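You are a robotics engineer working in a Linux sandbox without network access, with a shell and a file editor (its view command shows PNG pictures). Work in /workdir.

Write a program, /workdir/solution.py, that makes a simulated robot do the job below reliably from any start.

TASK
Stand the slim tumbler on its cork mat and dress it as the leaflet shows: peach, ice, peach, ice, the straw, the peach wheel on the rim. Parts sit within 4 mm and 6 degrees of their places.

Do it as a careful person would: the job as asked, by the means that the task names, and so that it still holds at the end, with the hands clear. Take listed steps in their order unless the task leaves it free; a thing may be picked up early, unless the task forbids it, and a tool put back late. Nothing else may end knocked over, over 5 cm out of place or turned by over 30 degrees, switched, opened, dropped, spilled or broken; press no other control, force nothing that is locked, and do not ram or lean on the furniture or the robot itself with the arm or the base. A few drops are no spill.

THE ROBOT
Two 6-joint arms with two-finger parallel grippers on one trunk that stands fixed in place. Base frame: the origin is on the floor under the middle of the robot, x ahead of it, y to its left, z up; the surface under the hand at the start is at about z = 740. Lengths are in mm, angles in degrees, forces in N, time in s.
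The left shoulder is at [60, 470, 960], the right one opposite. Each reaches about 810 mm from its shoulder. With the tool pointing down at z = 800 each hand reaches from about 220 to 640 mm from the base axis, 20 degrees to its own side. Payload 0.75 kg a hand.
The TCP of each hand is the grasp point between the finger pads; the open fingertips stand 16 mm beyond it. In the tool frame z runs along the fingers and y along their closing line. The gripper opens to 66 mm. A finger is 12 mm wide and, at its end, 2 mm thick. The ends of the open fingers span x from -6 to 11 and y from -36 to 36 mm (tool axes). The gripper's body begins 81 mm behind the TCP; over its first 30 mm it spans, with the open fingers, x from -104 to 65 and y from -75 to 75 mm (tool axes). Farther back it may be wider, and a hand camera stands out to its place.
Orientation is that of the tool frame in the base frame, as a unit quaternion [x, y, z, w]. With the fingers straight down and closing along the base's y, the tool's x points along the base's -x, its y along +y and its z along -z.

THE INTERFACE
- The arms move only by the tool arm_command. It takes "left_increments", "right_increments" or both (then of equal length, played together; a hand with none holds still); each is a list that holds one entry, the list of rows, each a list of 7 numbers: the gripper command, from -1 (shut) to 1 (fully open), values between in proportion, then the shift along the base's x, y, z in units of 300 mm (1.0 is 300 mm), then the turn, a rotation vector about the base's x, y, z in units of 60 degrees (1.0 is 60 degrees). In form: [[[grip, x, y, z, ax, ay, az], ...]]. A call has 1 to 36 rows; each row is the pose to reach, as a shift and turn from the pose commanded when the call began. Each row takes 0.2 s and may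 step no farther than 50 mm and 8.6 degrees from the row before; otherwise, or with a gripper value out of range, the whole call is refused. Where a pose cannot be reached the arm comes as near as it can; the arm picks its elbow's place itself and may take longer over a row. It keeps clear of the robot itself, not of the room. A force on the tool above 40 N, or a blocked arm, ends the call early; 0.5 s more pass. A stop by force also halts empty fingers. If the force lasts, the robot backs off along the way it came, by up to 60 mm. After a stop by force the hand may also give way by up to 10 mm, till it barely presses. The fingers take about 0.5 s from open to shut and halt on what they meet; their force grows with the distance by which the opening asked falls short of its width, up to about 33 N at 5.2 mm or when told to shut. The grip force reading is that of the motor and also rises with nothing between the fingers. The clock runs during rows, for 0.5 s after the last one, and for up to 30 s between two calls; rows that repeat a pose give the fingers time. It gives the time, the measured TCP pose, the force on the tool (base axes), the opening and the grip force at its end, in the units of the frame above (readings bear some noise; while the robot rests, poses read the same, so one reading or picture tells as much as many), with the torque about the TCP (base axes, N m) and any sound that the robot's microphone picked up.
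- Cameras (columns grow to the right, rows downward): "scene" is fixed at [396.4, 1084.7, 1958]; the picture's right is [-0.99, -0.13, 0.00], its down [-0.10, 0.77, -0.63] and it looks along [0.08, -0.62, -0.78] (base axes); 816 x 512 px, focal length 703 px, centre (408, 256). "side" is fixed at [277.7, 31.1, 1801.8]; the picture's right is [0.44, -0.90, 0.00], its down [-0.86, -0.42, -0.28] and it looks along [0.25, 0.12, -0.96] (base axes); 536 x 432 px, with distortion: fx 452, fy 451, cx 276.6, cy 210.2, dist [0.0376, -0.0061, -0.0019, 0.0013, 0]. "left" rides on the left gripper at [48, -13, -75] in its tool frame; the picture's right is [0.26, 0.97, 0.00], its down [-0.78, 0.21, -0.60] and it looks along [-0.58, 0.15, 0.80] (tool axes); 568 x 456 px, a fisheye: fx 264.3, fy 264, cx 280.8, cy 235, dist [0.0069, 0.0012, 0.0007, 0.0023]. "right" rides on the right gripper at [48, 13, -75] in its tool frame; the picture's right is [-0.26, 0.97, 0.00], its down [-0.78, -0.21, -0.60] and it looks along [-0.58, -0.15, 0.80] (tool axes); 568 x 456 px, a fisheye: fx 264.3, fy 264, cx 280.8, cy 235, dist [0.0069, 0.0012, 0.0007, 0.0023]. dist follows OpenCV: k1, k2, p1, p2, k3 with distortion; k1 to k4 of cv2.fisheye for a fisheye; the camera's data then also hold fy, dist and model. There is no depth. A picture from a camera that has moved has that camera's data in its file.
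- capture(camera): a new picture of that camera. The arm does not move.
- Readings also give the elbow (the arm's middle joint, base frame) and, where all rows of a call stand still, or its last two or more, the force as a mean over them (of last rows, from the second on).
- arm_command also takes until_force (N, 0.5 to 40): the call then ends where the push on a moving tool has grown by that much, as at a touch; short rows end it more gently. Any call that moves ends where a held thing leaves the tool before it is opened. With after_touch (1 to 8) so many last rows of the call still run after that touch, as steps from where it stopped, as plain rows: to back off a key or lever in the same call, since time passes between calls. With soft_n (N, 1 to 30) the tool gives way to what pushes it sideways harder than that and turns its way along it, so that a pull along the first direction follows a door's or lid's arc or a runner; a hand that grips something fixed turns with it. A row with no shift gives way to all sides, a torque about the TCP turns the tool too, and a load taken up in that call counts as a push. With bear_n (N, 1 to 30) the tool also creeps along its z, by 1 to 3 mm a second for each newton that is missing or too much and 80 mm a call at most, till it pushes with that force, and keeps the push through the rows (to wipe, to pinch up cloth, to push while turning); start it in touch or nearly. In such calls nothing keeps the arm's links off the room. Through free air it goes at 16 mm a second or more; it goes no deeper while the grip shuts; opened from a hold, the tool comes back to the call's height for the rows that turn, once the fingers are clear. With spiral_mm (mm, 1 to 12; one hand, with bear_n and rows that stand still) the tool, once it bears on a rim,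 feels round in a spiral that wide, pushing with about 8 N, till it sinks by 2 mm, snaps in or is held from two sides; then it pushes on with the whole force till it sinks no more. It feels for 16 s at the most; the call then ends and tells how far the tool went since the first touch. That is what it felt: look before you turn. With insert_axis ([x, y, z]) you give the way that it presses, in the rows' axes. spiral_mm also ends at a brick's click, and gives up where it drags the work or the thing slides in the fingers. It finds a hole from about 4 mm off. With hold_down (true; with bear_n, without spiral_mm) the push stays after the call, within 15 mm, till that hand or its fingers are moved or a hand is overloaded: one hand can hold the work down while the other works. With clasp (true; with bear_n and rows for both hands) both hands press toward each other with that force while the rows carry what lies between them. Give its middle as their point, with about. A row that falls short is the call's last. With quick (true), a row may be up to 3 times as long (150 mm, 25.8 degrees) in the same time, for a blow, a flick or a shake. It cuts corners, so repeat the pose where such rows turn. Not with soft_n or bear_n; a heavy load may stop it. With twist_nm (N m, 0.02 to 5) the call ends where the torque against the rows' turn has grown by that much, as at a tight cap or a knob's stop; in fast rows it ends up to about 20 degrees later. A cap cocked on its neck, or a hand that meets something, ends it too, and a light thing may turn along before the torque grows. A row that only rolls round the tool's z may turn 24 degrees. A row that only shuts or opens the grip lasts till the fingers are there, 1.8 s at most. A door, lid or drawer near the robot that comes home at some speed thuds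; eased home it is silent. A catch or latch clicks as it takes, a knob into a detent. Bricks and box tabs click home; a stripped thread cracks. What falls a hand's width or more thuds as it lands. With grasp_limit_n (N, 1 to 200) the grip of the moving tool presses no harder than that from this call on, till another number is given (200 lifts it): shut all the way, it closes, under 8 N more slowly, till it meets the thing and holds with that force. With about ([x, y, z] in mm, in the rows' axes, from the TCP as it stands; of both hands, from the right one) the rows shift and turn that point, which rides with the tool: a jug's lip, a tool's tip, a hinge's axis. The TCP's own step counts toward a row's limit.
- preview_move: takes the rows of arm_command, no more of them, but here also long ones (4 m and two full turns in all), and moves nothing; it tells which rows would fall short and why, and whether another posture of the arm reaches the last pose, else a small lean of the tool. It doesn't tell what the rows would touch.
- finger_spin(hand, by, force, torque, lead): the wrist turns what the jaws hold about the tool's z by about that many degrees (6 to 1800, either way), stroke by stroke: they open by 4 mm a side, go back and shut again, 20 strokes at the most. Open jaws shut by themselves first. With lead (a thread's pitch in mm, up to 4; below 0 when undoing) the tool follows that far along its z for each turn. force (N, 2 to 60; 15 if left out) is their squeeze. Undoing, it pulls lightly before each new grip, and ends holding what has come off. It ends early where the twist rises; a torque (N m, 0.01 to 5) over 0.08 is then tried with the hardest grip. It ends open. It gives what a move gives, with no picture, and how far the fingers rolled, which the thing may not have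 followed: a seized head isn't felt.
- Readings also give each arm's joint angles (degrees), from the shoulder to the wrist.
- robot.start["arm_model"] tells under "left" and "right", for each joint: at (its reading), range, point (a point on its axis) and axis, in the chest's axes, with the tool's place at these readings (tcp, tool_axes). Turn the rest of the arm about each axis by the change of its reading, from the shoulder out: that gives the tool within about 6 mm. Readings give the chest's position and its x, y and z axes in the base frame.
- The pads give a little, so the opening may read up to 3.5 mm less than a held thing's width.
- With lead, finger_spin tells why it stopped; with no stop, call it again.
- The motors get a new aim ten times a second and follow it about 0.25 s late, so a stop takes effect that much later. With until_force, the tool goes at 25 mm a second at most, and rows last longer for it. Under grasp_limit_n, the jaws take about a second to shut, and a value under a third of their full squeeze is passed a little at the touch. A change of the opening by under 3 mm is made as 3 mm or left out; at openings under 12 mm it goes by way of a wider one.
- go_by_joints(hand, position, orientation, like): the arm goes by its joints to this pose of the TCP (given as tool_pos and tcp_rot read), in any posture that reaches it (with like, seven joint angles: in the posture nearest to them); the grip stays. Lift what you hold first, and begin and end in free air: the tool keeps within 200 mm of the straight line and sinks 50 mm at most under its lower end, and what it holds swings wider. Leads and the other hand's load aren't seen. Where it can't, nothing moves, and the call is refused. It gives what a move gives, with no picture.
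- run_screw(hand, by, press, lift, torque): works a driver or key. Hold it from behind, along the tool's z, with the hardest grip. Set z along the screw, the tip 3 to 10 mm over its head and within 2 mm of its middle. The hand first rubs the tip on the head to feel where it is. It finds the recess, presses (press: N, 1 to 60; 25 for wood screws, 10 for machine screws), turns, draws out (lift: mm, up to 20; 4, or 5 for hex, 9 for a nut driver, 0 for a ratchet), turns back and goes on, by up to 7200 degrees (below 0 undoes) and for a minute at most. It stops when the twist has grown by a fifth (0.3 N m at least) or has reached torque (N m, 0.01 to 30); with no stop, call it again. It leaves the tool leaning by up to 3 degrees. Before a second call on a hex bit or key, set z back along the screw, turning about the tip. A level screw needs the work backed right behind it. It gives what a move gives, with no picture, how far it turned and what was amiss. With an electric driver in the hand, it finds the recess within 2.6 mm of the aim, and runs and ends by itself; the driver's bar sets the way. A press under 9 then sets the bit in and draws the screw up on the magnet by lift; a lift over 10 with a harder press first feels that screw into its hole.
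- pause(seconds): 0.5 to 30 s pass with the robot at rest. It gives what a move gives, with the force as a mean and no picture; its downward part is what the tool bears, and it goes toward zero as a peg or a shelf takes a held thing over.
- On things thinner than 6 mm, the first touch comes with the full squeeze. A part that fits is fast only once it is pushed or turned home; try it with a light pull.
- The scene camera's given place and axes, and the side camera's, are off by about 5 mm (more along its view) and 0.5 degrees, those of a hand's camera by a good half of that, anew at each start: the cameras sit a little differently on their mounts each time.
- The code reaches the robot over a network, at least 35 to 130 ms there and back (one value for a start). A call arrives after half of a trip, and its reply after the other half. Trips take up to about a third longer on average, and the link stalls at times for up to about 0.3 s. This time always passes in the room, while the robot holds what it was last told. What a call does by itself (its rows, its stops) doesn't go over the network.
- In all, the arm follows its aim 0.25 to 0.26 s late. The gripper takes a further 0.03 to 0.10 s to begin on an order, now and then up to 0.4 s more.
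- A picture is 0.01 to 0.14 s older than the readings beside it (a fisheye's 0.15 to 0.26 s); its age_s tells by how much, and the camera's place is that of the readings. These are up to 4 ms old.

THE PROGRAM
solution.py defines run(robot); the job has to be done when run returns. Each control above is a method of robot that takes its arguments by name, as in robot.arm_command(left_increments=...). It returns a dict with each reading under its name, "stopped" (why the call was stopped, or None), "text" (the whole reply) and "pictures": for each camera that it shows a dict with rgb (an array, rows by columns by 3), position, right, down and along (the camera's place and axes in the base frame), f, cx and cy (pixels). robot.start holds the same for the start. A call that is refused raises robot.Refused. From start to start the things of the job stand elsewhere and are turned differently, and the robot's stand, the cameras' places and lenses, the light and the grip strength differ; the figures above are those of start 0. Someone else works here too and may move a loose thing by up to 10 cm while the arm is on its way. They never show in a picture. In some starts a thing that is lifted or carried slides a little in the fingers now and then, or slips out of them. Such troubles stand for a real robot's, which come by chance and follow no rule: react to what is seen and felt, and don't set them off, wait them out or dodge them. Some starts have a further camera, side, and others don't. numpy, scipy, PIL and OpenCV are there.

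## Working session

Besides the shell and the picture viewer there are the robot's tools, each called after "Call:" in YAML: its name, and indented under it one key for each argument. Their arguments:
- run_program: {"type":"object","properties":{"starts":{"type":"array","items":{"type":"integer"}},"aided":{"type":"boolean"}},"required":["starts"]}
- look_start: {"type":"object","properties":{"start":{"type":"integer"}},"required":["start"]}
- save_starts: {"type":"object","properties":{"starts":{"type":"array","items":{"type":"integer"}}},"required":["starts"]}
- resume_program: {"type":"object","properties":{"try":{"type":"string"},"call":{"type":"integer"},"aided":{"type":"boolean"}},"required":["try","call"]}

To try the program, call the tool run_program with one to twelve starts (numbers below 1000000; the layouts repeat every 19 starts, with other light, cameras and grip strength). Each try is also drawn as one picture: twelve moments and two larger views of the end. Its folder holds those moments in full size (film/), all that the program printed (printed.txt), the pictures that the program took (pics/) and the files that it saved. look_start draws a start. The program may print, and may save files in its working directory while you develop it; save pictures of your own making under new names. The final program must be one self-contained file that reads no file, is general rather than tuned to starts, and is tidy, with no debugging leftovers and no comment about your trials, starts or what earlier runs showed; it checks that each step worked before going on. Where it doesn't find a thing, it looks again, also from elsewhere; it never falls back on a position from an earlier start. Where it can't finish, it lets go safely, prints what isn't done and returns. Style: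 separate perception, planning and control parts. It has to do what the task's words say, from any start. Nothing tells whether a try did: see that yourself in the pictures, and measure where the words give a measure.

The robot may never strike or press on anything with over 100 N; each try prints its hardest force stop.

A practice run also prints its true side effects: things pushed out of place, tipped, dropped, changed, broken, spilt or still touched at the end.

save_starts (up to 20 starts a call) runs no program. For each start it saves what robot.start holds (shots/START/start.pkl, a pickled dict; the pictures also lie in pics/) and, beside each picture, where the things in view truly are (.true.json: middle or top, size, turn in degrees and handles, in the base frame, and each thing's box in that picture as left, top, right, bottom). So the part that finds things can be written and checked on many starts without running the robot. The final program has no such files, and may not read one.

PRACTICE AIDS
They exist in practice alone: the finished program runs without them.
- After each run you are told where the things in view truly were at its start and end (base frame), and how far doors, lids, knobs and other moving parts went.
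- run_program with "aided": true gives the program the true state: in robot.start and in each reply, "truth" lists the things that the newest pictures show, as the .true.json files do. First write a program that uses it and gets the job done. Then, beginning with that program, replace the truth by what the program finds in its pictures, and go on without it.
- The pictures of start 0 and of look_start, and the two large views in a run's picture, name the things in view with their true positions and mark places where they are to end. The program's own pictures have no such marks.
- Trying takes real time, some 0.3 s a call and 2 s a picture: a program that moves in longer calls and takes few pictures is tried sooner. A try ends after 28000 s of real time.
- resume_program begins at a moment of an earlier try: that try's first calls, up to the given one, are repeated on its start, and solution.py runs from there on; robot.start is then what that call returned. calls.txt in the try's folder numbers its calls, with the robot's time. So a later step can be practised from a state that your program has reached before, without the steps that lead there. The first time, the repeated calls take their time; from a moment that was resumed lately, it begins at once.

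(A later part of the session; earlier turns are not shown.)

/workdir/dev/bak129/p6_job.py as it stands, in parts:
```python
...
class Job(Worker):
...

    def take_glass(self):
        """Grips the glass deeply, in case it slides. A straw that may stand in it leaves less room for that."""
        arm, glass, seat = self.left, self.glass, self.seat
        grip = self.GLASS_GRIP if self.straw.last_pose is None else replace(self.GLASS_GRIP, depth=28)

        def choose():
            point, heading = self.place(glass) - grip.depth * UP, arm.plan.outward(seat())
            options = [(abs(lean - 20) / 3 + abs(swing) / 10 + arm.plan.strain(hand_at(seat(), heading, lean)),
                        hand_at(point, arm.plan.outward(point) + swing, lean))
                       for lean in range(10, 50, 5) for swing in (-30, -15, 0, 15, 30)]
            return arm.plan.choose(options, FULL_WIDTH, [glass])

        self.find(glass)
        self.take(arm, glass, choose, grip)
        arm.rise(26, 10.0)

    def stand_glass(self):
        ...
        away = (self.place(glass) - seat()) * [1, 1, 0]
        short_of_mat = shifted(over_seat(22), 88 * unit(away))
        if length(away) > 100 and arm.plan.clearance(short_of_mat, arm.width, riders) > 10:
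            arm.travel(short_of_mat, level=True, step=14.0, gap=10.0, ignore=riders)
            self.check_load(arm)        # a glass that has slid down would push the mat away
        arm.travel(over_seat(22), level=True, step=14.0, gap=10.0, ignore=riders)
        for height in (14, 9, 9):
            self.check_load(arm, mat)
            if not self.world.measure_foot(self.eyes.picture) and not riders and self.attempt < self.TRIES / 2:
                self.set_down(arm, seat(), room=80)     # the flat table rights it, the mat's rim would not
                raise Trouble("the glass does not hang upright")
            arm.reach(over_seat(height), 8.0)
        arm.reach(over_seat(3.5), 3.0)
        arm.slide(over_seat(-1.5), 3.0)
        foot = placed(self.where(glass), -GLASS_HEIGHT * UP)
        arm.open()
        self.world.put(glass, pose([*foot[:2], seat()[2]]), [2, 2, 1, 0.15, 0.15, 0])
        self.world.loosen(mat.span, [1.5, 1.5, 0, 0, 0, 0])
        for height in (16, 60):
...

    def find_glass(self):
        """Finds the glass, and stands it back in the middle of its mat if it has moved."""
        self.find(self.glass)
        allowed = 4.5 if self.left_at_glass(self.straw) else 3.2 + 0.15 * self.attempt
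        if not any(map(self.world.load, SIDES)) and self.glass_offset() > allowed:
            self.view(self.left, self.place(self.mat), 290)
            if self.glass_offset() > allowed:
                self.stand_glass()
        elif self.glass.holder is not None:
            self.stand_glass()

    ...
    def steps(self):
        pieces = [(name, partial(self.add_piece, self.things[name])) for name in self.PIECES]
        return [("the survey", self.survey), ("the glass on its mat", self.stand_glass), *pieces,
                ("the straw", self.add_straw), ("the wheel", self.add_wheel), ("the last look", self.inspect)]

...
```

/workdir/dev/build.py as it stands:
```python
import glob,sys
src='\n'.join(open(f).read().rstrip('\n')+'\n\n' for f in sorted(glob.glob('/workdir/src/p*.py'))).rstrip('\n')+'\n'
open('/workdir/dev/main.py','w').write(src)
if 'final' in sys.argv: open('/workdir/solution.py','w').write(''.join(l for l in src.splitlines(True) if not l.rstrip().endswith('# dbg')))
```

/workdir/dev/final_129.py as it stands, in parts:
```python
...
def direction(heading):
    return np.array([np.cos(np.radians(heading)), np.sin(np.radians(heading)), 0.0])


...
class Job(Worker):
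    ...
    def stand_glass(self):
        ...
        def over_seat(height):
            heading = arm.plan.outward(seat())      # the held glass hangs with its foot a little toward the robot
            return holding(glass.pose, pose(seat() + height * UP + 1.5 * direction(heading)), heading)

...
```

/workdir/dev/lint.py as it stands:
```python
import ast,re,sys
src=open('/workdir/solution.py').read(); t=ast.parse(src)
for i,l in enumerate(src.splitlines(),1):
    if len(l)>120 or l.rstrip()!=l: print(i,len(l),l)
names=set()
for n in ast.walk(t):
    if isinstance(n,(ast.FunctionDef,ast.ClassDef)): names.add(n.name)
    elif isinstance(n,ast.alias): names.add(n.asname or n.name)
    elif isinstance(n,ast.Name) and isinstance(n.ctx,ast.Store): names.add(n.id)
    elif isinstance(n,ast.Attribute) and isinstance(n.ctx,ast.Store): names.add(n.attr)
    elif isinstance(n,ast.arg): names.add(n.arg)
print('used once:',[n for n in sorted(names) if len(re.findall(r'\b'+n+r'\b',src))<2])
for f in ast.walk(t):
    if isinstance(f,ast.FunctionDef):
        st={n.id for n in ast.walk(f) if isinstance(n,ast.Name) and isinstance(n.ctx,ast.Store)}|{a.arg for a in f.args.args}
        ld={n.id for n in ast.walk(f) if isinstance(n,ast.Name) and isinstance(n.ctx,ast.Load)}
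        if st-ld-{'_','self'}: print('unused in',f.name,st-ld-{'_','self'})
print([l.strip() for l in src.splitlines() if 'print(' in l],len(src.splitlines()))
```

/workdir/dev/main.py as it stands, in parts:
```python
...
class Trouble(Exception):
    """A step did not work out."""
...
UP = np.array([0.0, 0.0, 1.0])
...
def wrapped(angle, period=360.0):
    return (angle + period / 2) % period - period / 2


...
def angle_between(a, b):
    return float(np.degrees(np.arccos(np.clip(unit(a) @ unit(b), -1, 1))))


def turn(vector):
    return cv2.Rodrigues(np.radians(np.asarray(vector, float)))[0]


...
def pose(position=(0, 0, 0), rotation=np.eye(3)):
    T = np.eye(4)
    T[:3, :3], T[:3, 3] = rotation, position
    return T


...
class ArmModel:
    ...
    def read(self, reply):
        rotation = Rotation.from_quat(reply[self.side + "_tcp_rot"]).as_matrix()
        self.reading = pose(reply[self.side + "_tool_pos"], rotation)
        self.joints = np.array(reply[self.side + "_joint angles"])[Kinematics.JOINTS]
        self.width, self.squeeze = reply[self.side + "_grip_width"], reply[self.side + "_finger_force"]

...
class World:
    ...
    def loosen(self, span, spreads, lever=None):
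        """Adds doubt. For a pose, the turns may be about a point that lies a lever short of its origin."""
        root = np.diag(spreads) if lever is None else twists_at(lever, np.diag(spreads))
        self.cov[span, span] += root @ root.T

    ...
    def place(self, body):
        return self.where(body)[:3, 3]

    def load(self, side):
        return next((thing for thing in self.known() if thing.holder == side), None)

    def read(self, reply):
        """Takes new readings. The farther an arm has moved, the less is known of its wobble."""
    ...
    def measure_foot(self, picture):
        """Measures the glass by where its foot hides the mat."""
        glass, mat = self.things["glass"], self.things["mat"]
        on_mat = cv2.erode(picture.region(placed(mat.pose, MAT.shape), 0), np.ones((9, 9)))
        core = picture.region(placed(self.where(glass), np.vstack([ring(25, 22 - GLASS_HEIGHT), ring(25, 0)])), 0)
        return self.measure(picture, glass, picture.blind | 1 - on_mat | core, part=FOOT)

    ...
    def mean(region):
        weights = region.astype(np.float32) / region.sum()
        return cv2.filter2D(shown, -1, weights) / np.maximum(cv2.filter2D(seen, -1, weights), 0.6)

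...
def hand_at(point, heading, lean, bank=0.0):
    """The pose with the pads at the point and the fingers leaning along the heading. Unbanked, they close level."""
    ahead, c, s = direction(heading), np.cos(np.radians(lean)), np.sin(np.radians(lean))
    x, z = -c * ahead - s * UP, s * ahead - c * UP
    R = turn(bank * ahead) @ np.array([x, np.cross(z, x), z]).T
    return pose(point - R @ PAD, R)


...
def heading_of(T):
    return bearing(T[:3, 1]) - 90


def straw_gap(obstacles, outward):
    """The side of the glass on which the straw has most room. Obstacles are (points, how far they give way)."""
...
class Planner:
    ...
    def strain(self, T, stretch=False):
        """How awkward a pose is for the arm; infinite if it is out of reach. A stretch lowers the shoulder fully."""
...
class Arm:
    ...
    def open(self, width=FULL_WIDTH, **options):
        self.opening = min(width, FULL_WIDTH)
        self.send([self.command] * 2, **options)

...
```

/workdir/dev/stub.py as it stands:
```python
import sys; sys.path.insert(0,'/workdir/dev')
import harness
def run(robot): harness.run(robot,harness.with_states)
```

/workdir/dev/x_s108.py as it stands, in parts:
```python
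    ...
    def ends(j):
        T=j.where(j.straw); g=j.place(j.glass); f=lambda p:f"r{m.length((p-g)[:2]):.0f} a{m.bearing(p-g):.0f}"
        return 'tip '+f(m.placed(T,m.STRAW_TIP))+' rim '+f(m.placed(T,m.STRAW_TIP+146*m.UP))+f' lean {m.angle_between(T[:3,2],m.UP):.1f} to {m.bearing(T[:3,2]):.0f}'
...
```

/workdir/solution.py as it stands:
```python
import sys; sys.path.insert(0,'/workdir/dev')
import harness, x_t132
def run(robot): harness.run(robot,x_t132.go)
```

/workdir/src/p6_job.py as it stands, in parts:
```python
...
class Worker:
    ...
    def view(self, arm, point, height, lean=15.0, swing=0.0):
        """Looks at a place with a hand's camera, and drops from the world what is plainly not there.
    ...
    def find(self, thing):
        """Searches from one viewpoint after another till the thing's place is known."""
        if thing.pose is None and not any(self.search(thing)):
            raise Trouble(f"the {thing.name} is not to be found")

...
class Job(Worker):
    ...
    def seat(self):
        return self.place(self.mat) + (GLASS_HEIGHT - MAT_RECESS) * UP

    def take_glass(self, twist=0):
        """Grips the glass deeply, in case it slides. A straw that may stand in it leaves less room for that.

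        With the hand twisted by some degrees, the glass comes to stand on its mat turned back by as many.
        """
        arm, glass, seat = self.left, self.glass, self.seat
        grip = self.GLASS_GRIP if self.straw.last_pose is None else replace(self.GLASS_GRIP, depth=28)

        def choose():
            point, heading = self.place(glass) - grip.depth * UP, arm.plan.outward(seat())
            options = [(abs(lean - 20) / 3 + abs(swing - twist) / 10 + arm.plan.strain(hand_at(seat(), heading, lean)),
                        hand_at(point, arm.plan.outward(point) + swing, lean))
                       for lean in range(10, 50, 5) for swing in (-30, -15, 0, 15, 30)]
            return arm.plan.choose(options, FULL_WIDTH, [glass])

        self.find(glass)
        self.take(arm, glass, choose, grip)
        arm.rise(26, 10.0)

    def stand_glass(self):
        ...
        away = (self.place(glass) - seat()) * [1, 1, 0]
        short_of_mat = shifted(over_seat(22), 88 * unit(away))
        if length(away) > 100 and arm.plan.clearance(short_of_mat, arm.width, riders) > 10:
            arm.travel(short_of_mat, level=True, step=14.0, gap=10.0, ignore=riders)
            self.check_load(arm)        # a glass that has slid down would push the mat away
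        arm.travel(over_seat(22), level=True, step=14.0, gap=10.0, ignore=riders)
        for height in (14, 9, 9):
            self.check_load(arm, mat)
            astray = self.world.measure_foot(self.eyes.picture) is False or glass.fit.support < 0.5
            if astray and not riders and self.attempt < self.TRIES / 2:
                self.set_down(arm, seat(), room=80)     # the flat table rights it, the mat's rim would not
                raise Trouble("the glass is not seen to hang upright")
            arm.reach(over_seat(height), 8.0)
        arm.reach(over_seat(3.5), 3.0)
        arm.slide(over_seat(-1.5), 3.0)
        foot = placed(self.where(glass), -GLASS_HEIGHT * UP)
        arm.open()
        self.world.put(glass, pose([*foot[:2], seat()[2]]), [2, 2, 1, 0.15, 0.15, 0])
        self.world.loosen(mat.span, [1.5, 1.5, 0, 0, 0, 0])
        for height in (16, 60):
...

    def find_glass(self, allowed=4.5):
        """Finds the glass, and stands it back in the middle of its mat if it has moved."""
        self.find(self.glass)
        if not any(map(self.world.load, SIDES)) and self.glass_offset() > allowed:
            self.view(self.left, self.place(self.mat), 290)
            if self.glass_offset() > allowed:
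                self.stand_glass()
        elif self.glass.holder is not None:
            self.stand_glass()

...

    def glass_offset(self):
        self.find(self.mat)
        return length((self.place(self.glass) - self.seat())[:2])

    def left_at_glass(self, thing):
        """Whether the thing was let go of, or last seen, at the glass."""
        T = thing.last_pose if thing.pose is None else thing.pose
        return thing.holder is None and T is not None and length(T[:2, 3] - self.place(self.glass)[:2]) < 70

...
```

```bash
cd /workdir && cat > dev/o_t.py <<'EOF'
import sys; sys.path.insert(0,'/workdir/dev')
import pickle, numpy as np, main as m, glob, re
from scipy.spatial.transform import Rotation as R
st,log=pickle.load(open('runs/135_start132/log.pkl','rb'))
for k in range(14,42):
    n,kw,rep=log[k]
    if 'left_tool_pos' in rep:
        T=m.pose(rep['left_tool_pos'],R.from_quat(rep['left_tcp_rot']).as_matrix()); s=(round(m.heading_of(T)),round(m.angle_between(-T[:3,2],m.UP)),rep['left_grip_width'])
    else: s=''
    print(k,n,s,[(t['name'][:7],t['centre'],t['yaw'],t['tilt']) for t in rep.get('truth',[]) if 'tumbler' in t['name'] or t['name']=='striped straw'])
EOF
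python dev/o_t.py
```

```text
14 arm_command (6, 21, 65.9) [('slim su', [581.0, 237.0, 825.0], -116.0, 0), ('striped', [581.0, 258.0, 854.0], -44.0, 5)]
15 capture  [('slim su', [581.0, 237.0, 825.0], -116.0, 0), ('striped', [581.0, 258.0, 854.0], -44.0, 5)]
16 arm_command (6, 21, 57.5) [('slim su', [582.0, 237.0, 825.0], -116.0, 0), ('striped', [579.0, 257.0, 854.0], -43.0, 7)]
17 arm_command (6, 21, 57.5) [('slim su', [582.0, 236.0, 825.0], -116.0, 0), ('striped', [579.0, 257.0, 854.0], -42.0, 7)]
18 arm_command (6, 20, 57.5) [('slim su', [580.0, 237.0, 842.0], -115.0, 1), ('striped', [576.0, 257.0, 870.0], -39.0, 7)]
19 capture  [('slim su', [580.0, 237.0, 842.0], -115.0, 1), ('striped', [576.0, 257.0, 870.0], -39.0, 7)]
20 arm_command (-24, 20, 57.5) [('slim su', [580.0, 240.0, 848.0], -146.0, 1), ('striped', [586.0, 259.0, 876.0], -69.0, 7)]
21 capture  [('slim su', [580.0, 240.0, 848.0], -146.0, 1), ('striped', [586.0, 259.0, 876.0], -69.0, 7)]
22 arm_command (-24, 21, 57.5) [('slim su', [581.0, 237.0, 842.0], -146.0, 0), ('striped', [588.0, 257.0, 871.0], -70.0, 8)]
23 arm_command (-24, 22, 57.5) [('slim su', [582.0, 237.0, 839.0], -146.0, 0), ('striped', [588.0, 257.0, 867.0], -70.0, 8)]
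24 capture  [('slim su', [582.0, 237.0, 839.0], -146.0, 0), ('striped', [588.0, 257.0, 867.0], -70.0, 8)]
25 arm_command (-24, 21, 57.5) [('slim su', [580.0, 237.0, 832.0], -146.0, 1), ('striped', [587.0, 257.0, 860.0], -69.0, 8)]
26 arm_command (-24, 21, 57.5) [('slim su', [582.0, 236.0, 834.0], -146.0, 1), ('striped', [588.0, 256.0, 862.0], -69.0, 8)]
27 capture  [('slim su', [582.0, 236.0, 834.0], -146.0, 0), ('striped', [588.0, 256.0, 862.0], -69.0, 8)]
28 arm_command (-24, 21, 57.5) [('slim su', [582.0, 236.0, 832.0], -146.0, 0), ('striped', [588.0, 256.0, 861.0], -69.0, 8)]
29 arm_command (-24, 21, 57.5) [('slim su', [581.0, 237.0, 834.0], -146.0, 1), ('striped', [588.0, 257.0, 863.0], -70.0, 8)]
30 arm_command (-24, 21, 57.5) [('slim su', [582.0, 237.0, 828.0], -146.0, 0), ('striped', [588.0, 257.0, 857.0], -70.0, 8)]
31 arm_command (-24, 22, 57.5) [('slim su', [583.0, 237.0, 825.0], -146.0, 0), ('striped', [589.0, 257.0, 853.0], -70.0, 8)]
32 arm_command (-24, 22, 65.9) [('slim su', [583.0, 237.0, 825.0], -146.0, 0), ('striped', [589.0, 256.0, 853.0], -70.0, 8)]
33 arm_command (-24, 22, 65.9) [('slim su', [583.0, 237.0, 825.0], -146.0, 0), ('striped', [589.0, 256.0, 853.0], -70.0, 8)]
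34 capture  [('slim su', [583.0, 237.0, 825.0], -146.0, 0), ('striped', [589.0, 256.0, 853.0], -70.0, 8)]
35 arm_command (-24, 22, 65.9) [('slim su', [583.0, 237.0, 825.0], -146.0, 0), ('striped', [589.0, 256.0, 853.0], -70.0, 8)]
36 capture  [('slim su', [583.0, 237.0, 825.0], -146.0, 0), ('striped', [589.0, 256.0, 853.0], -70.0, 8)]
37 arm_command (64, 22, 65.9) [('slim su', [583.0, 237.0, 825.0], -146.0, 0), ('striped', [588.0, 253.0, 854.0], -89.0, 6)]
38 capture  [('slim su', [583.0, 237.0, 825.0], -146.0, 0), ('striped', [588.0, 253.0, 854.0], -89.0, 6)]
39 arm_command (67, 26, 65.9) [('slim su', [583.0, 237.0, 825.0], -146.0, 0), ('striped', [583.0, 257.0, 853.0], -86.0, 9)]
40 capture  [('slim su', [583.0, 237.0, 825.0], -146.0, 0), ('striped', [583.0, 257.0, 853.0], -86.0, 9)]
41 arm_command (-87, 21, 65.9) [('slim su', [583.0, 237.0, 825.0], -146.0, 0), ('striped', [583.0, 257.0, 853.0], -86.0, 9)]
```

```bash
cd /workdir && python - <<'EOF'
import json,numpy as np
E=json.load(open('dev/ends.json')); out=[]
b=lambda v:np.degrees(np.arctan2(v[1],v[0])); wr=lambda a,p=360:(a+p/2)%p-p/2
for k,e in E.items():
    try: mat,g,w,yaw,s=e[:5]
    except Exception: continue
    if w is None or s is None: continue
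    g,w,s=map(lambda v:np.array(v[:2],float),(g,w,s)); o=b(g-[60,470])
    out.append((abs(wr(b(s-g)-o,180)),k,round(np.hypot(*(g-[60,470]))),round(wr(b(s-g)-o)),round(wr(b(w-g)-b(g-s)))))
print(len(out))
for o in sorted(out)[::-1][:16]: print(o[1:],end=' ')
print(); print([o[1:] for o in out if abs(o[4])>6])
EOF
cat dev/o_wheel.py | head -30
```

```text
75
('47', 550, 89, -30) ('132', 571, 89, -11) ('103', 579, 88, -10) ('115', 558, 87, 7) ('90', 572, 85, -7) ('84', 578, -97, -2) ('138', 544, 81, 1) ('56', 569, -80, 6) ('69', 558, -100, 2) ('114', 576, -101, -2) ('140', 545, 78, -3) ('43', 543, 77, -12) ('102', 544, -106, 3) ('89', 541, -107, 1) ('42', 561, 73, -14) ('111', 548, 70, -2) 
[('38', 579, 58, -15), ('42', 561, 73, -14), ('43', 543, 77, -12), ('47', 550, 89, -30), ('53', 561, 41, -7), ('62', 545, -111, -8), ('103', 579, 88, -10), ('90', 572, 85, -7), ('115', 558, 87, 7), ('132', 571, 89, -11), ('135', 543, -51, -7)]
import sys; sys.path.insert(0,'/workdir/dev')
import numpy as np, harness, main as m, time
job=harness.load_state(m,object(),'/workdir/dev/c135.pkl'); W=job.world
for G in ([543,218],[563,256],[581,237],[598,261],[592,225]):
    g=np.array([*G,905.]); W.put(job.glass,m.pose(g),np.zeros(6)); W.put(job.mat,m.pose([*G,751.]),np.zeros(6)); out=job.left.plan.outward(g); row=[]; t=time.time()
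    for a in (-120,-105,-90,-75,-60,50,60,70,80,90,100,110,120,130):
        W.put(job.straw,m.pose(g+22*m.direction(out+a)-51*m.UP),np.zeros(6))
        c,l,o=min(job.wheel_plans()); row.append(f'{a}:{o:.0f}')
    print(G,round(m.length((g-job.left.plan.kinematics.shoulder)[:2])),' '.join(row),round(time.time()-t))
```

```bash
cd /workdir && grep -n "^def centred" -A14 src/*.py | cut -d- -f3- | cut -c1-140; grep -n "^def holding" -A12 src/*.py | cut -d- -f3-; sed -n 20,100p src/p3_eyes.py
```

```text
src/p4_planning.py:23:def centred(held, kind):
    """A thing's pose in the tool frame once the pads have closed on it."""
    if kind is STRAW:
        held = pose(PAD, turn_onto(held[:3, 2], held[:3, 2] * [1, 0, 1])) @ shifted(held, -PAD)
    if kind.period:
        face = max(np.vstack([held[:3, :3].T, -held[:3, :3].T]), key=lambda normal: normal[1])
        held = pose(held[:3, 3], turn_onto(face, [0, 1, 0]) @ held[:3, :3])
    return shifted(held, [0, -held[1, 3], 0])


def heading_of(T):
    return bearing(T[:3, 1]) - 90


def straw_gap(obstacles, outward):
src/p4_planning.py:16:def holding(held, T, heading=None):
    """The hand's pose that brings its load to pose T. A round load is turned to give the hand this heading."""
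    if heading is not None:
        T = T @ pose(rotation=turn((heading - heading_of(inverse(held))) * UP))
    return T @ inverse(held)


def centred(held, kind):
    """A thing's pose in the tool frame once the pads have closed on it."""
    if kind is STRAW:
        held = pose(PAD, turn_onto(held[:3, 2], held[:3, 2] * [1, 0, 1])) @ shifted(held, -PAD)
    if kind.period:
        face = max(np.vstack([held[:3, :3].T, -held[:3, :3].T]), key=lambda normal: normal[1])
        things = [thing for thing in self.world.known()
                  if thing.kind is not ICE or length(self.world.place(thing) - self.picture.eye) < 300]
        seen = defaultdict(lambda: None, self.world.observe(self.picture, things))
        straw = self.world.things["straw"]
        if straw.holder is not None and camera in SIDES and seen[straw] is not False:
            self.track_straw(straw)
        return seen

    def spot(self, thing, area=WORK_AREA, ground=TABLE, least=SURE):
        """Searches the last picture for a thing and, if it is there, takes it into the world."""
        world, picture, kind = self.world, self.picture, thing.kind
        hidden = world.hidden(picture, thing)
        taken = [world.place(other) for other in world.known() if other.kind.channel == kind.channel]
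        for score, T in candidates(picture, kind, ground + kind.height, area, hidden):
            if (score > least and all(length(T[:2, 3] - place[:2]) > 20 for place in taken)
                    and self.is_real(kind, T[:3, 3], hidden)):
                ray = T[:3, 3] - picture.eye
                T = shifted(T, ray * (world.ground(T[:3, 3]) + kind.height - T[2, 3]) / ray[2])
                tilt = 1.5 if kind is ICE else 0.3
                world.put(thing, T, [25, 25, 0.5, tilt, tilt, 8 if kind.period else 0])
                if world.measure(picture, thing, search=False):
                    return True
                thing.pose = None
        return False

    def is_real(self, kind, point, hidden):
        """Rules out look-alikes.

        The stand is off the mat, whose cork has its colour. A stray piece has bare table round it,
        unlike the leaflet's drawings or the grain of the mat.
        """
        world, picture, mat = self.world, self.picture, self.world.things["mat"]
        if kind is STAND:
            return mat.pose is not None and length((point - world.place(mat))[:2]) > MAT.radius + STAND.radius
        if kind not in (PEACH, ICE) or world.ground(point) != TABLE:
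            return True
        bases = np.zeros_like(hidden)
        for base in world.known():
            if base.kind in (MAT, BOARD, PAN):
                picture.cover(bases, placed(base.pose, base.kind.shape), 3)
        uv = picture.pixels(point * [1, 1, 0] + ring(2 * kind.radius, TABLE))
        seen = nearest(hidden | bases | picture.region(point + 1.3 * kind.shape, 2), uv) == 0
        bare = seen & nearest((picture.channel("warm") < 25) & ~picture.clipped, uv)
        print("real?", point, round(seen.mean(), 2), round(bare.mean(), 2))  # dbg
        return bare.mean() > max(0.3, 0.87 * seen.mean()) and not nearest(bases, picture.pixels(point))

    def spot_at(self, thing, T, spreads):
        """Searches the last picture for a thing near a pose."""
        self.world.put(thing, T, spreads)
        if not self.world.measure(self.picture, thing):
            thing.pose = None
        return thing.pose is not None

    def spot_slid(self, load):
        """Searches the last picture for a held thing that has slid down or swivelled between the pads."""
        def fit_from(T):
            world.put(load, T, np.zeros(6), load.holder)
            world.loosen(load.span, [5, 0.5, 8, 2, 8, 2], T[:3, 3] - PAD)
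            return world.measure(self.picture, load)

        def trial(T):
            before = world.snapshot()
            found = fit_from(T) and fit_from(load.pose)
            result = load.fit.support + load.fit.contrast if found else 0.0, load.pose
            world.restore(*before)
            return result

        world, held = self.world, load.pose
        down = -UP @ world.tool(load.holder)[:3, :3]
        slides = (0, 12, 24, 36) if load.kind is GLASS else (0,)
        score, T = max((trial(shifted(held, slide * down)) for slide in slides), key=lambda result: result[0])
        print("slid?", load.name, round(score, 2), twist_between(held, T))  # dbg
        return bool(fit_from(T if score else held))

    def spot_in_glass(self, piece, depth):
        """Finds the piece that is new in the last picture, which looks down into the glass.

        Returns its pose from the middle of the rim, or None.
        """
        picture, rim, kind = self.picture, self.world.place(self.world.things["glass"]), piece.kind
        marks = ring(GLASS_BORE, -120, 8)
```

```bash
cd /workdir && cp src/p6_job.py dev/p6_turn_with_straw.py && cp dev/bak129/p6_job.py src/p6_job.py && python - <<'EOF'
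import sys; sys.path.insert(0,'dev'); from ed import *
sub(p6,'''    def take_glass(self):
        """Grips the glass deeply, in case it slides. A straw that may stand in it leaves less room for that."""''','''    def take_glass(self, twist=0):
        """Grips the glass deeply, in case it slides. A straw that may stand in it leaves less room for that."""''')
sub(p6,'''abs(swing) / 10 + arm.plan.strain(hand_at(seat(), heading, lean)),''','''abs(swing - twist) / 10 + arm.plan.strain(hand_at(seat(), heading, lean)),''')
sub(p6,'''raise Trouble("the glass does not hang upright")''','''raise Trouble("the glass is not seen to hang upright")''')
sub(p6,'''            if not self.world.measure_foot(self.eyes.picture) and not riders and self.attempt < self.TRIES / 2:
''','''            astray = self.world.measure_foot(self.eyes.picture) is False or glass.fit.support < 0.5
            if astray and not riders and self.attempt < self.TRIES / 2:
''')
sub(p6,'''    def find_glass(self):
''','''    def find_glass(self, allowed=4.5):
''')
sub(p6,'''        allowed = 4.5 if self.left_at_glass(self.straw) else 3.2 + 0.15 * self.attempt
''','')
sub(p6,'''    def glass_offset(self):
''','''    def ready_glass(self):
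        """Readies the filled glass for the straw and the wheel.

        Filling may shift it by more than shows from right above. And if the straw's gap lies across the arm, the
        wheel's place opposite may be out of reach, so the glass is turned.
        """
        arm, glass = self.left, self.glass
        self.find(glass)
        if glass.holder is None:
            self.world.loosen(glass.span, [2, 2, 0, 0, 0, 0])
            self.view(arm, self.place(glass), 290)
            outward = arm.plan.outward(self.place(glass))
            across = wrapped(straw_gap(self.obstacles, outward) - outward, 180)
            print("centre?", self.glass_offset(), "across", across)  # dbg
            if abs(across) > 76:
                self.take_glass(twist=30 * np.sign(across))
                spin = turn((outward - heading_of(arm.tool)) * UP)
                self.obstacles = [(points @ spin.T, give) for points, give in self.obstacles]
        self.find_glass(allowed=2.7 + 0.2 * self.attempt)

    def glass_offset(self):
''')
sub(p6,'''                ("the straw", self.add_straw), ("the wheel", self.add_wheel), ("the last look", self.inspect)]''','''                ("the check of the glass", self.ready_glass), ("the straw", self.add_straw),
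                ("the wheel", self.add_wheel), ("the last look", self.inspect)]''')
EOF
python dev/build.py; awk 'length>120' dev/main.py | grep -v dbg; diff dev/bak129/p6_job.py src/p6_job.py | grep -c '^[<>]'; grep -n "def where" -A8 src/p2_perception.py; ls runs | wc -l; grep -l "\] gap" runs/*/dbg.txt | tail -30 | while read f; do echo $f $(grep -h "\] gap" $f | head -1 | cut -c1-60) $(ls $(dirname $f) | grep -c state_); done
```

```text
35
437:    def where(self, body):
438-        if body.pose is None:
439-            raise Trouble(f"the {body.name} has gone")
440-        return body.pose if body.holder is None else self.tool(body.holder) @ body.pose
441-
442-    def place(self, body):
443-        return self.where(body)[:3, 3]
444-
445-    def load(self, side):
350
runs/062_start35/dbg.txt [356] gap 352.0 [ 7.4 7.7 10.4 9.1] 9
runs/065_start20/dbg.txt [283] gap 196.0 [2.3 4.5 8.3 7.3] 9
runs/065_start34/dbg.txt [254] gap 48.0 [8.4 9.4 9.2 6. ] 9
runs/065_start36/dbg.txt [347] gap 280.0 [1.4 3.2 3.7 4.8] 9
runs/065_start37/dbg.txt [234] gap 248.0 [9.6 5.4 4.4 7.3] 9
runs/069_start0/dbg.txt [281] gap 268.0 [6.4 8.7 6.2 4.9] 9
runs/069_start12/dbg.txt [322] gap 12.0 [5.8 7.7 4.9 6.2] 9
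runs/069_start14/dbg.txt [306] gap 316.0 [6. 5. 5.6 4.3] 9
runs/069_start4/dbg.txt [316] gap 324.0 [8. 4.8 9.9 6.6] 9
runs/069_start5/dbg.txt [298] gap 36.0 [5.2 3.3 5. 3.6] 9
runs/069_start9/dbg.txt [275] gap 32.0 [8.4 4.8 3.4 4.4] 9
runs/070_start11/dbg.txt [282] gap 12.0 [6.1 3.5 6.8 4.7] 7
runs/070_start13/dbg.txt [260] gap 276.0 [4.3 3.8 3.5 4.9] 7
runs/070_start16/dbg.txt [237] gap 316.0 [8.1 3.8 3.6 6.7] 7
runs/070_start2/dbg.txt [261] gap 308.0 [4.1 4.6 5.1 5.9] 7
runs/070_start7/dbg.txt [268] gap 324.0 [ 6. 3.1 1.8 11.5] 7
runs/072_start57/dbg.txt [347] gap 172.0 [10.8 2.9 8. 3.1] 9
runs/082_start61/dbg.txt [336] gap 340.0 [5.9 4.7 6. 6.9] 9
runs/083_start61/dbg.txt [270] gap 20.0 [ 6. 7. 11.5 9.6] 9
runs/083_start9/dbg.txt [276] gap 208.0 [3.4 5. 6.4 3.7] 9
runs/095_start10/dbg.txt [266] gap 340.0 [11.1 6.6 8.1 8.8] 8
runs/095_start11/dbg.txt [265] gap 88.0 [6.5 9.3 4.6 3.7] 8
runs/095_start15/dbg.txt [238] gap 168.0 [7.4 4.8 2.8 8.1] 7
runs/095_start7/dbg.txt [341] gap 28.0 [2.5 3.8 5.8 6. ] 7
runs/095_start8/dbg.txt [267] gap 8.0 [4.5 6.8 6.2 6.6] 7
runs/098_start82/dbg.txt [279] gap 144.0 [6.6 3.4 6.1 3.1] 9
runs/098_start92/dbg.txt [403] gap 284.0 [2.7 2.8 3.9 5.4] 9
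runs/098_start93/dbg.txt [286] gap 4.0 [6. 5.7 8.1 8.7] 9
runs/104_start94/dbg.txt [280] gap 280.0 [6.4 1.5 4.8 7. ] 9
runs/104_start99/dbg.txt [378] gap 344.0 [6.2 4.1 4.4 6.7] 9
```

```bash
cd /workdir && sed -i 's/if abs(across) > 76:/if abs(across) > 76 or (self.attempt == 0 and FORCE):/' dev/main.py && echo "FORCE=True" >> dev/main.py && grep -n "FORCE" dev/main.py | head && cp dev/stub.py solution.py
```

```text
1722:            if abs(across) > 76 or (self.attempt == 0 and FORCE):
2140:FORCE=True
```

Call:
run_program:
  starts: [132,103,47,135]
  aided: true

```text
start 132: the program ran to its end; ended at 939 s after 766 calls; force stops 0; side effects: none; picture: runs/136_start132/film.png
truly, at the start (base frame, mm): rimmed cork mat middle [580.0, 237.0, 745.0], turned -85.0 degrees; slim sugared tumbler middle [715.0, 357.0, 820.0], turned -101.0 degrees; peach piece middle [406.0, 132.0, 764.0], turned -76.0 degrees; ice block middle [571.0, 638.0, 760.0], turned -93.0 degrees; peach piece middle [458.0, 89.0, 764.0], turned -96.0 degrees; ice block middle [560.0, 580.0, 760.0], turned -107.0 degrees; peach wheel middle [435.0, 28.0, 786.0], turned -88.0 degrees; striped straw middle [494.0, -111.0, 841.0], turned -79.0 degrees; garnish board middle [434.0, 78.0, 761.0], turned -88.0 degrees; wooden straw stand middle [491.0, -110.0, 765.0], turned -79.0 degrees; steel ice pan middle [568.0, 610.0, 746.0], turned -101.0 degrees
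truly, at the end (base frame, mm): rimmed cork mat middle [581.0, 237.0, 745.0], turned -85.0 degrees; slim sugared tumbler middle [582.0, 236.0, 825.0], turned -146.0 degrees; peach piece middle [578.0, 241.0, 832.0], turned -22.0 degrees; ice block middle [576.0, 239.0, 863.0], turned -131.0 degrees; peach piece middle [582.0, 235.0, 773.0], turned -133.0 degrees; ice block middle [583.0, 239.0, 803.0], turned 153.0 degrees; peach wheel middle [556.0, 246.0, 909.0], turned -22.0 degrees; striped straw middle [603.0, 227.0, 854.0], turned 12.0 degrees; peach cube middle [349.0, -549.0, 753.0], turned -105.0 degrees; cocktail cherry middle [396.0, -561.0, 753.0], turned -78.0 degrees; steel ice pan middle [568.0, 610.0, 746.0], turned -101.0 degrees; wooden straw stand middle [491.0, -110.0, 765.0], turned -79.0 degrees; square fruit dish middle [366.0, -579.0, 746.0], turned -105.0 degrees; peach cube middle [383.0, -609.0, 753.0], turned -87.0 degrees
[32] Trying again, as the glass is not seen to hang upright.
[73] Trying again, as the glass is not in the middle of its mat.
calls 766 pics 187 cpu 51

start 103: the program ran to its end; ended at 730 s after 627 calls; force stops 0; side effects: none; picture: runs/136_start103/film.png
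truly, at the start (base frame, mm): rimmed cork mat middle [598.0, 261.0, 745.0], turned -119.0 degrees; slim sugared tumbler middle [560.0, 422.0, 820.0], turned -118.0 degrees; peach piece middle [488.0, 103.0, 764.0], turned -122.0 degrees; ice block middle [691.0, 567.0, 760.0], turned -117.0 degrees; peach piece middle [492.0, 36.0, 764.0], turned -142.0 degrees; ice block middle [657.0, 519.0, 760.0], turned -131.0 degrees; peach wheel middle [432.0, 10.0, 786.0], turned -134.0 degrees; striped straw middle [484.0, -99.0, 841.0], turned -116.0 degrees; wooden straw stand middle [482.0, -97.0, 765.0], turned -115.0 degrees; garnish board middle [467.0, 46.0, 761.0], turned -134.0 degrees
truly, at the end (base frame, mm): rimmed cork mat middle [598.0, 261.0, 745.0], turned -119.0 degrees; slim sugared tumbler middle [600.0, 260.0, 825.0], turned -106.0 degrees; peach piece middle [596.0, 254.0, 773.0], turned -110.0 degrees; ice block middle [598.0, 266.0, 801.0], turned -101.0 degrees; peach piece middle [593.0, 255.0, 833.0], turned -152.0 degrees; ice block middle [595.0, 261.0, 864.0], turned -77.0 degrees; peach wheel middle [577.0, 246.0, 909.0], turned 30.0 degrees; striped straw middle [617.0, 271.0, 854.0], turned 8.0 degrees; peach cube middle [349.0, -548.0, 753.0], turned -105.0 degrees; cocktail cherry middle [396.0, -561.0, 753.0], turned -78.0 degrees; wooden straw stand middle [484.0, -97.0, 765.0], turned -115.0 degrees; square fruit dish middle [366.0, -579.0, 746.0], turned -105.0 degrees; peach cube middle [384.0, -609.0, 753.0], turned -87.0 degrees; steel ice pan middle [676.0, 543.0, 746.0], turned -125.0 degrees
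[15] slid? glass 1.7 [10.5  0.3 19.5 -0.6 -0.6 -0.3]
[40] Trying again, as the glass is not in the middle of its mat.
[58] slid? glass 1.61 [10.5  0.3 22.9 -0.3 -0.3 -0.2]
[274] Trying again, as the glass is not in the middle of its mat.
[397] Trying again, as a piece is in the straw's way.
calls 627 pics 170 cpu 45

start 47: the program ran to its end; ended at 569 s after 462 calls; force stops 0; side effects: none; picture: runs/136_start47/film.png
truly, at the start (base frame, mm): rimmed cork mat middle [556.0, 233.0, 745.0], turned -69.0 degrees; slim sugared tumbler middle [545.0, 398.0, 820.0], turned -106.0 degrees; peach piece middle [396.0, 159.0, 764.0], turned -88.0 degrees; ice block middle [692.0, 526.0, 760.0], turned -137.0 degrees; peach piece middle [438.0, 106.0, 764.0], turned -108.0 degrees; ice block middle [643.0, 493.0, 760.0], turned -151.0 degrees; peach wheel middle [403.0, 51.0, 786.0], turned -100.0 degrees; striped straw middle [595.0, -93.0, 841.0], turned -82.0 degrees; garnish board middle [412.0, 101.0, 761.0], turned -100.0 degrees; wooden straw stand middle [593.0, -92.0, 765.0], turned -82.0 degrees; steel ice pan middle [670.0, 508.0, 746.0], turned -145.0 degrees
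truly, at the end (base frame, mm): rimmed cork mat middle [556.0, 233.0, 745.0], turned -69.0 degrees; slim sugared tumbler middle [557.0, 232.0, 825.0], turned -93.0 degrees; peach piece middle [549.0, 231.0, 829.0], turned 6.0 degrees; ice block middle [556.0, 239.0, 861.0], turned 179.0 degrees; peach piece middle [558.0, 239.0, 773.0], turned -89.0 degrees; ice block middle [562.0, 231.0, 801.0], turned -22.0 degrees; peach wheel middle [550.0, 259.0, 909.0], turned -78.0 degrees; striped straw middle [561.0, 210.0, 854.0], turned -22.0 degrees; peach cube middle [349.0, -549.0, 753.0], turned -105.0 degrees; cocktail cherry middle [396.0, -561.0, 753.0], turned -78.0 degrees; square fruit dish middle [366.0, -579.0, 746.0], turned -105.0 degrees; peach cube middle [383.0, -609.0, 753.0], turned -87.0 degrees; steel ice pan middle [670.0, 508.0, 746.0], turned -145.0 degrees; wooden straw stand middle [593.0, -92.0, 765.0], turned -82.0 degrees
[335] Trying again, as a piece is in the straw's way.
calls 462 pics 137 cpu 33

start 135: the program ran to its end; ended at 575 s after 455 calls; force stops 0; side effects: none; picture: runs/136_start135/film.png
truly, at the start (base frame, mm): rimmed cork mat middle [547.0, 239.0, 745.0], turned -102.0 degrees; slim sugared tumbler middle [469.0, 361.0, 820.0], turned -86.0 degrees; peach piece middle [451.0, 75.0, 764.0], turned -128.0 degrees; ice block middle [571.0, 510.0, 760.0], turned -110.0 degrees; peach piece middle [449.0, 8.0, 764.0], turned -148.0 degrees; ice block middle [543.0, 458.0, 760.0], turned -124.0 degrees; peach wheel middle [387.0, -12.0, 786.0], turned -140.0 degrees; striped straw middle [626.0, -135.0, 841.0], turned -140.0 degrees; garnish board middle [425.0, 20.0, 761.0], turned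 -140.0 degrees; wooden straw stand middle [626.0, -132.0, 765.0], turned -140.0 degrees
truly, at the end (base frame, mm): rimmed cork mat middle [547.0, 239.0, 745.0], turned -102.0 degrees; slim sugared tumbler middle [550.0, 238.0, 825.0], turned -66.0 degrees; peach piece middle [551.0, 233.0, 773.0], turned -80.0 degrees; ice block middle [548.0, 237.0, 803.0], turned -76.0 degrees; peach piece middle [554.0, 232.0, 832.0], turned 130.0 degrees; ice block middle [551.0, 231.0, 862.0], turned -82.0 degrees; peach wheel middle [558.0, 211.0, 909.0], turned -74.0 degrees; striped straw middle [544.0, 256.0, 854.0], turned -80.0 degrees; steel ice pan middle [559.0, 484.0, 746.0], turned -118.0 degrees; peach cube middle [349.0, -549.0, 753.0], turned -105.0 degrees; cocktail cherry middle [396.0, -561.0, 753.0], turned -78.0 degrees; square fruit dish middle [366.0, -579.0, 746.0], turned -105.0 degrees; peach cube middle [383.0, -609.0, 753.0], turned -87.0 degrees; wooden straw stand middle [626.0, -132.0, 765.0], turned -140.0 degrees
[150] slid? peach 2 1.74 [ 1.   0.1 11.4 -1.1  6.7  1. ]
[256] Trying again, as the glass is not in the middle of its mat.
[438] slid? wheel 0.0 [0. 0. 0. 0. 0. 0.]
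calls 455 pics 131 cpu 35
```

```bash
cd /workdir && for s in 132 103 47 135; do echo == $s; grep -E "centre|gap|Try|glass offset|wheel side|offside|\] lean|\] stand" runs/136_start$s/dbg.txt | cut -c1-90 | tr '\n' '|' | cut -c1-1900; echo; done
```

```text
== 132
[32] Trying again, as the glass is not seen to hang upright.|[73] glass offset [ 2.1 -2.   0.1]|[73] Trying again, as the glass is not in the middle of its mat.|[114] glass offset [ 1.8 -0.9 -0. ]|[268] gap 348.0 [3.5 7.2 8.2 9.3]|[268] centre? 0.9311512307809321 across 12.792728485984526|[308] glass offset [ 1.  -0.6  0.2]|[381] gap 320.0 [3.4 7.3 8.4 9.2]|[428] stand 320 15 0|[447] lean 2.6 0.54|[482] stand -37 12 0|[500] lean 0.9 0.49|[505] lean 0.9 0.49|[505] offside 84.9 7.0|[527] wheel side 174 0 lean 20|[563] lean 6.3 0.68|[567] lean 6.3 0.59|[613] stand -24 1 0|[628] lean 3.2 0.67|[665] stand -17 -7 0|[688] lean 0.5 0.45|[693] lean 0.5 0.65|[693] offside 7.4 7.000000000000028|[693] offside 7.4 7.000000000000028|[728] wheel side -178 0 lean 20|[762] lean 0.1 0.55|[762] offside 0.5 7.000000000000057|[762] glass offset [ 0.8 -0.7  0.3]|

== 103
[40] glass offset [-1.7  0.7  0.3]|[40] Trying again, as the glass is not in the middle of its mat.|[76] glass offset [ 0.2 -0.1  0.2]|[236] gap 284.0 [6.  4.6 6.2 1.7]|[236] centre? 0.4939444744372199 across -54.5286513450107|[274] glass offset [ 1.6 -1.   0.1]|[274] Trying again, as the glass is not in the middle of its mat.|[276] gap 304.0 [4.4 6.  7.  2.5]|[276] centre? 1.9652356912486284 across -34.49659389674008|[355] gap 304.0 [4.4 6.  7.  2.5]|[397] Trying again, as a piece is in the straw's way.|[398] gap 8.0 [ 3.3  2.   9.4  6.1 19.1]|[442] stand 8 -19 10|[464] lean 3.0 0.55|[486] stand 8 -18 10|[506] lean 9.3 0.68|[529] stand 32 -22 30|[545] lean 0.4 0.53|[550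] lean 0.4 0.7|[550] offside 25.2 7.0|[586] wheel side -128 0 lean 25|[623] lean 0.5 0.63|[623] offside 0.0 7.000000000000028|[623] glass offset [ 1.  -1.1  0.2]|

== 47
[44] glass offset [ 1.3 -0.9  0.3]|[193] gap 332.0 [8.4 4.7 8.7 5.3]|[193] centre? 1.0284504001379702 across -3.236087660238809|[232] glass offset [ 1.  -0.4  0.7]|[302] gap 4.0 [8.3 4.6 8.8 5.3]|[335] Trying again, as a piece is in the straw's way.|[336] gap 280.0 [ 7.2  6.2  5.5 11.7 25.9]|[377] stand 280 23 -30|[398] lean 0.2 0.53|[403] lean 1.3 0.44|[403] offside 128.1 7.0|[425] wheel side 127 0 lean 20|[458] lean 0.4 0.6|[458] offside 2.0 7.000000000000114|[458] glass offset [ 0.7 -1.3  0.4]|

== 135
[38] glass offset [ 1.7 -0.3 -0.1]|[214] gap 148.0 [6.2 6.5 4.  4.3]|[214] centre? 0.30786082451234975 across -6.692778824179413|[256] glass offset [ 2.4 -0.9  0.5]|[256] Trying again, as the glass is not in the middle of its mat.|[258] gap 112.0 [5.8 7.  8.8 8.9]|[258] centre? 2.557644498492192 across -42.69313344561283|[323] gap 112.0 [5.8 7.  8.8 8.9]|[364] stand 112 24 -20|[383] lean 1.4 0.49|[388] lean 1.3 0.51|[388] offside 49.2 7.0|[416] wheel side -49 0 lean 20|[451] lean 0.3 0.57|[451] offside 0.3 7.000000000000085|[451] glass offset [ 2.1 -1.1  0.5]|
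```

```bash
cd /workdir && cat > dev/o_t.py <<'EOF'
import sys; sys.path.insert(0,'/workdir/dev')
import pickle, numpy as np, main as m
np.set_printoptions(precision=0,suppress=True,linewidth=190)
for s,ks in ((132,(266,310)),(103,(234,277)),(47,(191,234)),(135,(212,259))):
    st,log=pickle.load(open(f'runs/136_start{s}/log.pkl','rb'))
    for k in ks:
        rep=log[k][2]; tr=rep['truth']; g=[t for t in tr if 'tumbler' in t['name']][0]
        ps=sorted([t for t in tr if t['name'] in('peach piece','ice block') and np.hypot(*(np.array(t['centre'])-g['centre'])[:2])<30],key=lambda t:t['centre'][2])
        R=m.turn(-g['yaw']*m.UP)
        print(s,k,g['yaw'],[(str((R@(np.array(t['centre'])-g['centre']))),round(m.wrapped(t['yaw']-g['yaw'],90)),t['tilt']) for t in ps])
EOF
python dev/o_t.py
```

```text
132 266 -116.0 [('[  0.   0. -52.]', 13, 91), ('[ -6.  -1. -22.]', 29, 87), ('[-2. -7.  7.]', 34, 6), ('[ 3. -6. 38.]', 14, 12)]
132 310 -146.0 [('[  0.   0. -52.]', 13, 91), ('[ -4.   3. -22.]', 31, 87), ('[-0. -6.  6.]', 35, 11), ('[ 3. -6. 37.]', 16, 17)]
103 234 -136.0 [('[  6.  -2. -52.]', -4, 92), ('[ -5.  -2. -24.]', 4, 102), ('[ 6. -6.  8.]', 43, 2), ('[ 2. -1. 39.]', 27, 8)]
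103 277 -106.0 [('[  7.  -2. -52.]', -4, 92), ('[ -5.  -4. -24.]', 5, 103), ('[ 5. -5.  8.]', 44, 1), ('[ 0. -5. 39.]', 29, 8)]
47 191 -123.0 [('[ -6.   2. -52.]', 4, 92), ('[  1.   7. -24.]', -28, 95), ('[ 1. -7.  4.]', 7, 15), ('[-7. -1. 37.]', 0, 13)]
47 234 -93.0 [('[ -7.   2. -52.]', 4, 92), ('[  1.   5. -24.]', -20, 96), ('[ 1. -7.  4.]', 7, 15), ('[-7. -1. 37.]', 1, 12)]
135 212 -96.0 [('[  5.  -1. -52.]', -14, 0), ('[ -7.   2. -22.]', -10, 98), ('[7. 1. 6.]', 16, 91), ('[ 7. -2. 36.]', -17, 14)]
135 259 -66.0 [('[  5.  -1. -52.]', -15, 0), ('[ -7.   3. -22.]', -10, 98), ('[7. 1. 6.]', 16, 91), ('[ 7. -2. 36.]', -17, 14)]
```

```bash
cd /workdir && python - <<'EOF'
import json,numpy as np,glob,pickle,re
E=json.load(open('dev/ends.json')); rows=[]
for k,e in E.items():
    mat,g=np.array(e[0][:2],float),np.array(e[1][:2],float); u=(g-[60,470]); u/=np.hypot(*u); d=g-mat
    if np.hypot(*d)<8: rows.append((int(k),d@u,d@[-u[1],u[0]]))
R=np.array(sorted(rows))
for a,b in ((0,70),(70,94),(94,118),(118,130),(130,142)):
    r=R[(R[:,0]>=a)&(R[:,0]<b)]
    if len(r): print(a,b,len(r),r[:,1:].mean(0).round(2),r[:,1:].std(0).round(2))
# truth right after each placement in recent aided runs
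for f in sorted(glob.glob('runs/1[1-3]*/dbg.txt')):
    L=[(int(m.group(1)),m.group(2)) for m in re.finditer(r'\[(\d+)\] glass offset (.*)\n',open(f).read())]
    if not L: continue
    try: st,log=pickle.load(open(f.replace('dbg.txt','log.pkl'),'rb'))
    except Exception: continue
    out=[]
    for k,est in L:
        if k>=len(log)-6 and len(log)>200: continue
        tr=log[k-1][2].get('truth',[]); g=[t for t in tr if 'tumbler' in t['name']]; mt=[t for t in tr if 'cork' in t['name']]
        if g and mt:
            g,mt=np.array(g[0]['centre'][:2]),np.array(mt[0]['centre'][:2]); u=g-[60,470]; u/=np.hypot(*u); e=np.array(est.strip('[]').split(),float)[:2]
            out.append((round((g-mt)@u,1),round(e@u,1)))
    if out: print(f[5:-8],[(float(a),float(b)) for a,b in out],end='; ')
EOF
```

```text
0 70 30 [ 0.29 -0.33] [1.22 0.86]
70 94 11 [-0.26 -0.15] [1.13 1.28]
94 118 22 [ 0.24 -0.2 ] [1.24 0.83]
130 142 12 [0.83 0.39] [1.4  0.78]
110_start0 [(0.4, 1.5)]; 110_start18 [(0.0, 1.0)]; 112_start0 [(0.9, 2.5), (1.3, 1.7)]; 112_start18 [(1.7, 2.7), (-1.8, -0.3)]; 112_start4 [(1.4, 3.0), (0.0, 0.7)]; 112_start7 [(1.3, 1.3)]; 114_start108 [(-2.2, -0.9)]; 119_start120 [(-0.4, 0.8)]; 126_start120 [(1.8, 2.2), (0.5, 1.5)]; 127_start120 [(0.0, 1.2)]; 127_start3 [(0.0, 1.0)]; 127_start8 [(-0.6, -0.3)]; 132_start135 [(4.5, 4.4), (3.1, 2.9), (0.0, 0.7)]; 134_start132 [(4.0, 3.4), (2.2, 3.0), (0.4, 1.6)]; 135_start132 [(1.8, 2.5), (1.8, 2.3)]; 136_start103 [(-0.9, -1.8), (0.9, 0.2), (2.2, 1.9)]; 136_start132 [(4.9, 2.7), (1.3, 2.0), (1.3, 1.2)]; 136_start135 [(1.8, 1.7), (3.1, 2.6)]; 136_start47 [(1.3, 1.6), (1.3, 1.1)]; 
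```

```bash
cd /workdir && python - <<'EOF'
import sys; sys.path.insert(0,'dev'); from ed import *
sub(p6,'''height * UP + 1.5 * direction(heading))''','''height * UP + 0.7 * direction(heading))''')
EOF
python dev/build.py && python dev/build.py final && python dev/lint.py; awk 'length>120' solution.py | wc -l; grep -c "dbg\|FORCE" solution.py; cp solution.py dev/final_137.py; rm -rf dev/bak137; cp -r src dev/bak137; diff dev/final_129.py solution.py
```

```text
used once: ['__post_init__']
['print("Not done: the straw does not stand upright.")', 'print("Not done: the glass is not in the middle of its mat.")', 'print(f"Trying again, as {trouble}.")', 'print("Not done:", ", ".join(title for title, _ in steps[index:]))'] 2115
0
0
1626c1626
<     def take_glass(self):
---
>     def take_glass(self, twist=0):
1633c1633
<             options = [(abs(lean - 20) / 3 + abs(swing) / 10 + arm.plan.strain(hand_at(seat(), heading, lean)),
---
>             options = [(abs(lean - 20) / 3 + abs(swing - twist) / 10 + arm.plan.strain(hand_at(seat(), heading, lean)),
1647c1647
<             return holding(glass.pose, pose(seat() + height * UP + 1.5 * direction(heading)), heading)
---
>             return holding(glass.pose, pose(seat() + height * UP + 0.7 * direction(heading)), heading)
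1664c1664,1665
<             if not self.world.measure_foot(self.eyes.picture) and not riders and self.attempt < self.TRIES / 2:
---
>             astray = self.world.measure_foot(self.eyes.picture) is False or glass.fit.support < 0.5
>             if astray and not riders and self.attempt < self.TRIES / 2:
1666c1667
<                 raise Trouble("the glass does not hang upright")
---
>                 raise Trouble("the glass is not seen to hang upright")
1684c1685
<     def find_glass(self):
---
>     def find_glass(self, allowed=4.5):
1687d1687
<         allowed = 4.5 if self.left_at_glass(self.straw) else 3.2 + 0.15 * self.attempt
1694a1695,1713
>     def ready_glass(self):
>         """Readies the filled glass for the straw and the wheel.
> 
>         Filling may shift it by more than shows from right above. And if the straw's gap lies across the arm, the
>         wheel's place opposite may be out of reach, so the glass is turned.
>         """
>         arm, glass = self.left, self.glass
>         self.find(glass)
>         if glass.holder is None:
>             self.world.loosen(glass.span, [2, 2, 0, 0, 0, 0])
>             self.view(arm, self.place(glass), 290)
>             outward = arm.plan.outward(self.place(glass))
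>             across = wrapped(straw_gap(self.obstacles, outward) - outward, 180)
>             if abs(across) > 76:
>                 self.take_glass(twist=30 * np.sign(across))
>                 spin = turn((outward - heading_of(arm.tool)) * UP)
>                 self.obstacles = [(points @ spin.T, give) for points, give in self.obstacles]
>         self.find_glass(allowed=2.7 + 0.2 * self.attempt)
> 
2083c2102,2103
<                 ("the straw", self.add_straw), ("the wheel", self.add_wheel), ("the last look", self.inspect)]
---
>                 ("the check of the glass", self.ready_glass), ("the straw", self.add_straw),
>                 ("the wheel", self.add_wheel), ("the last look", self.inspect)]
```

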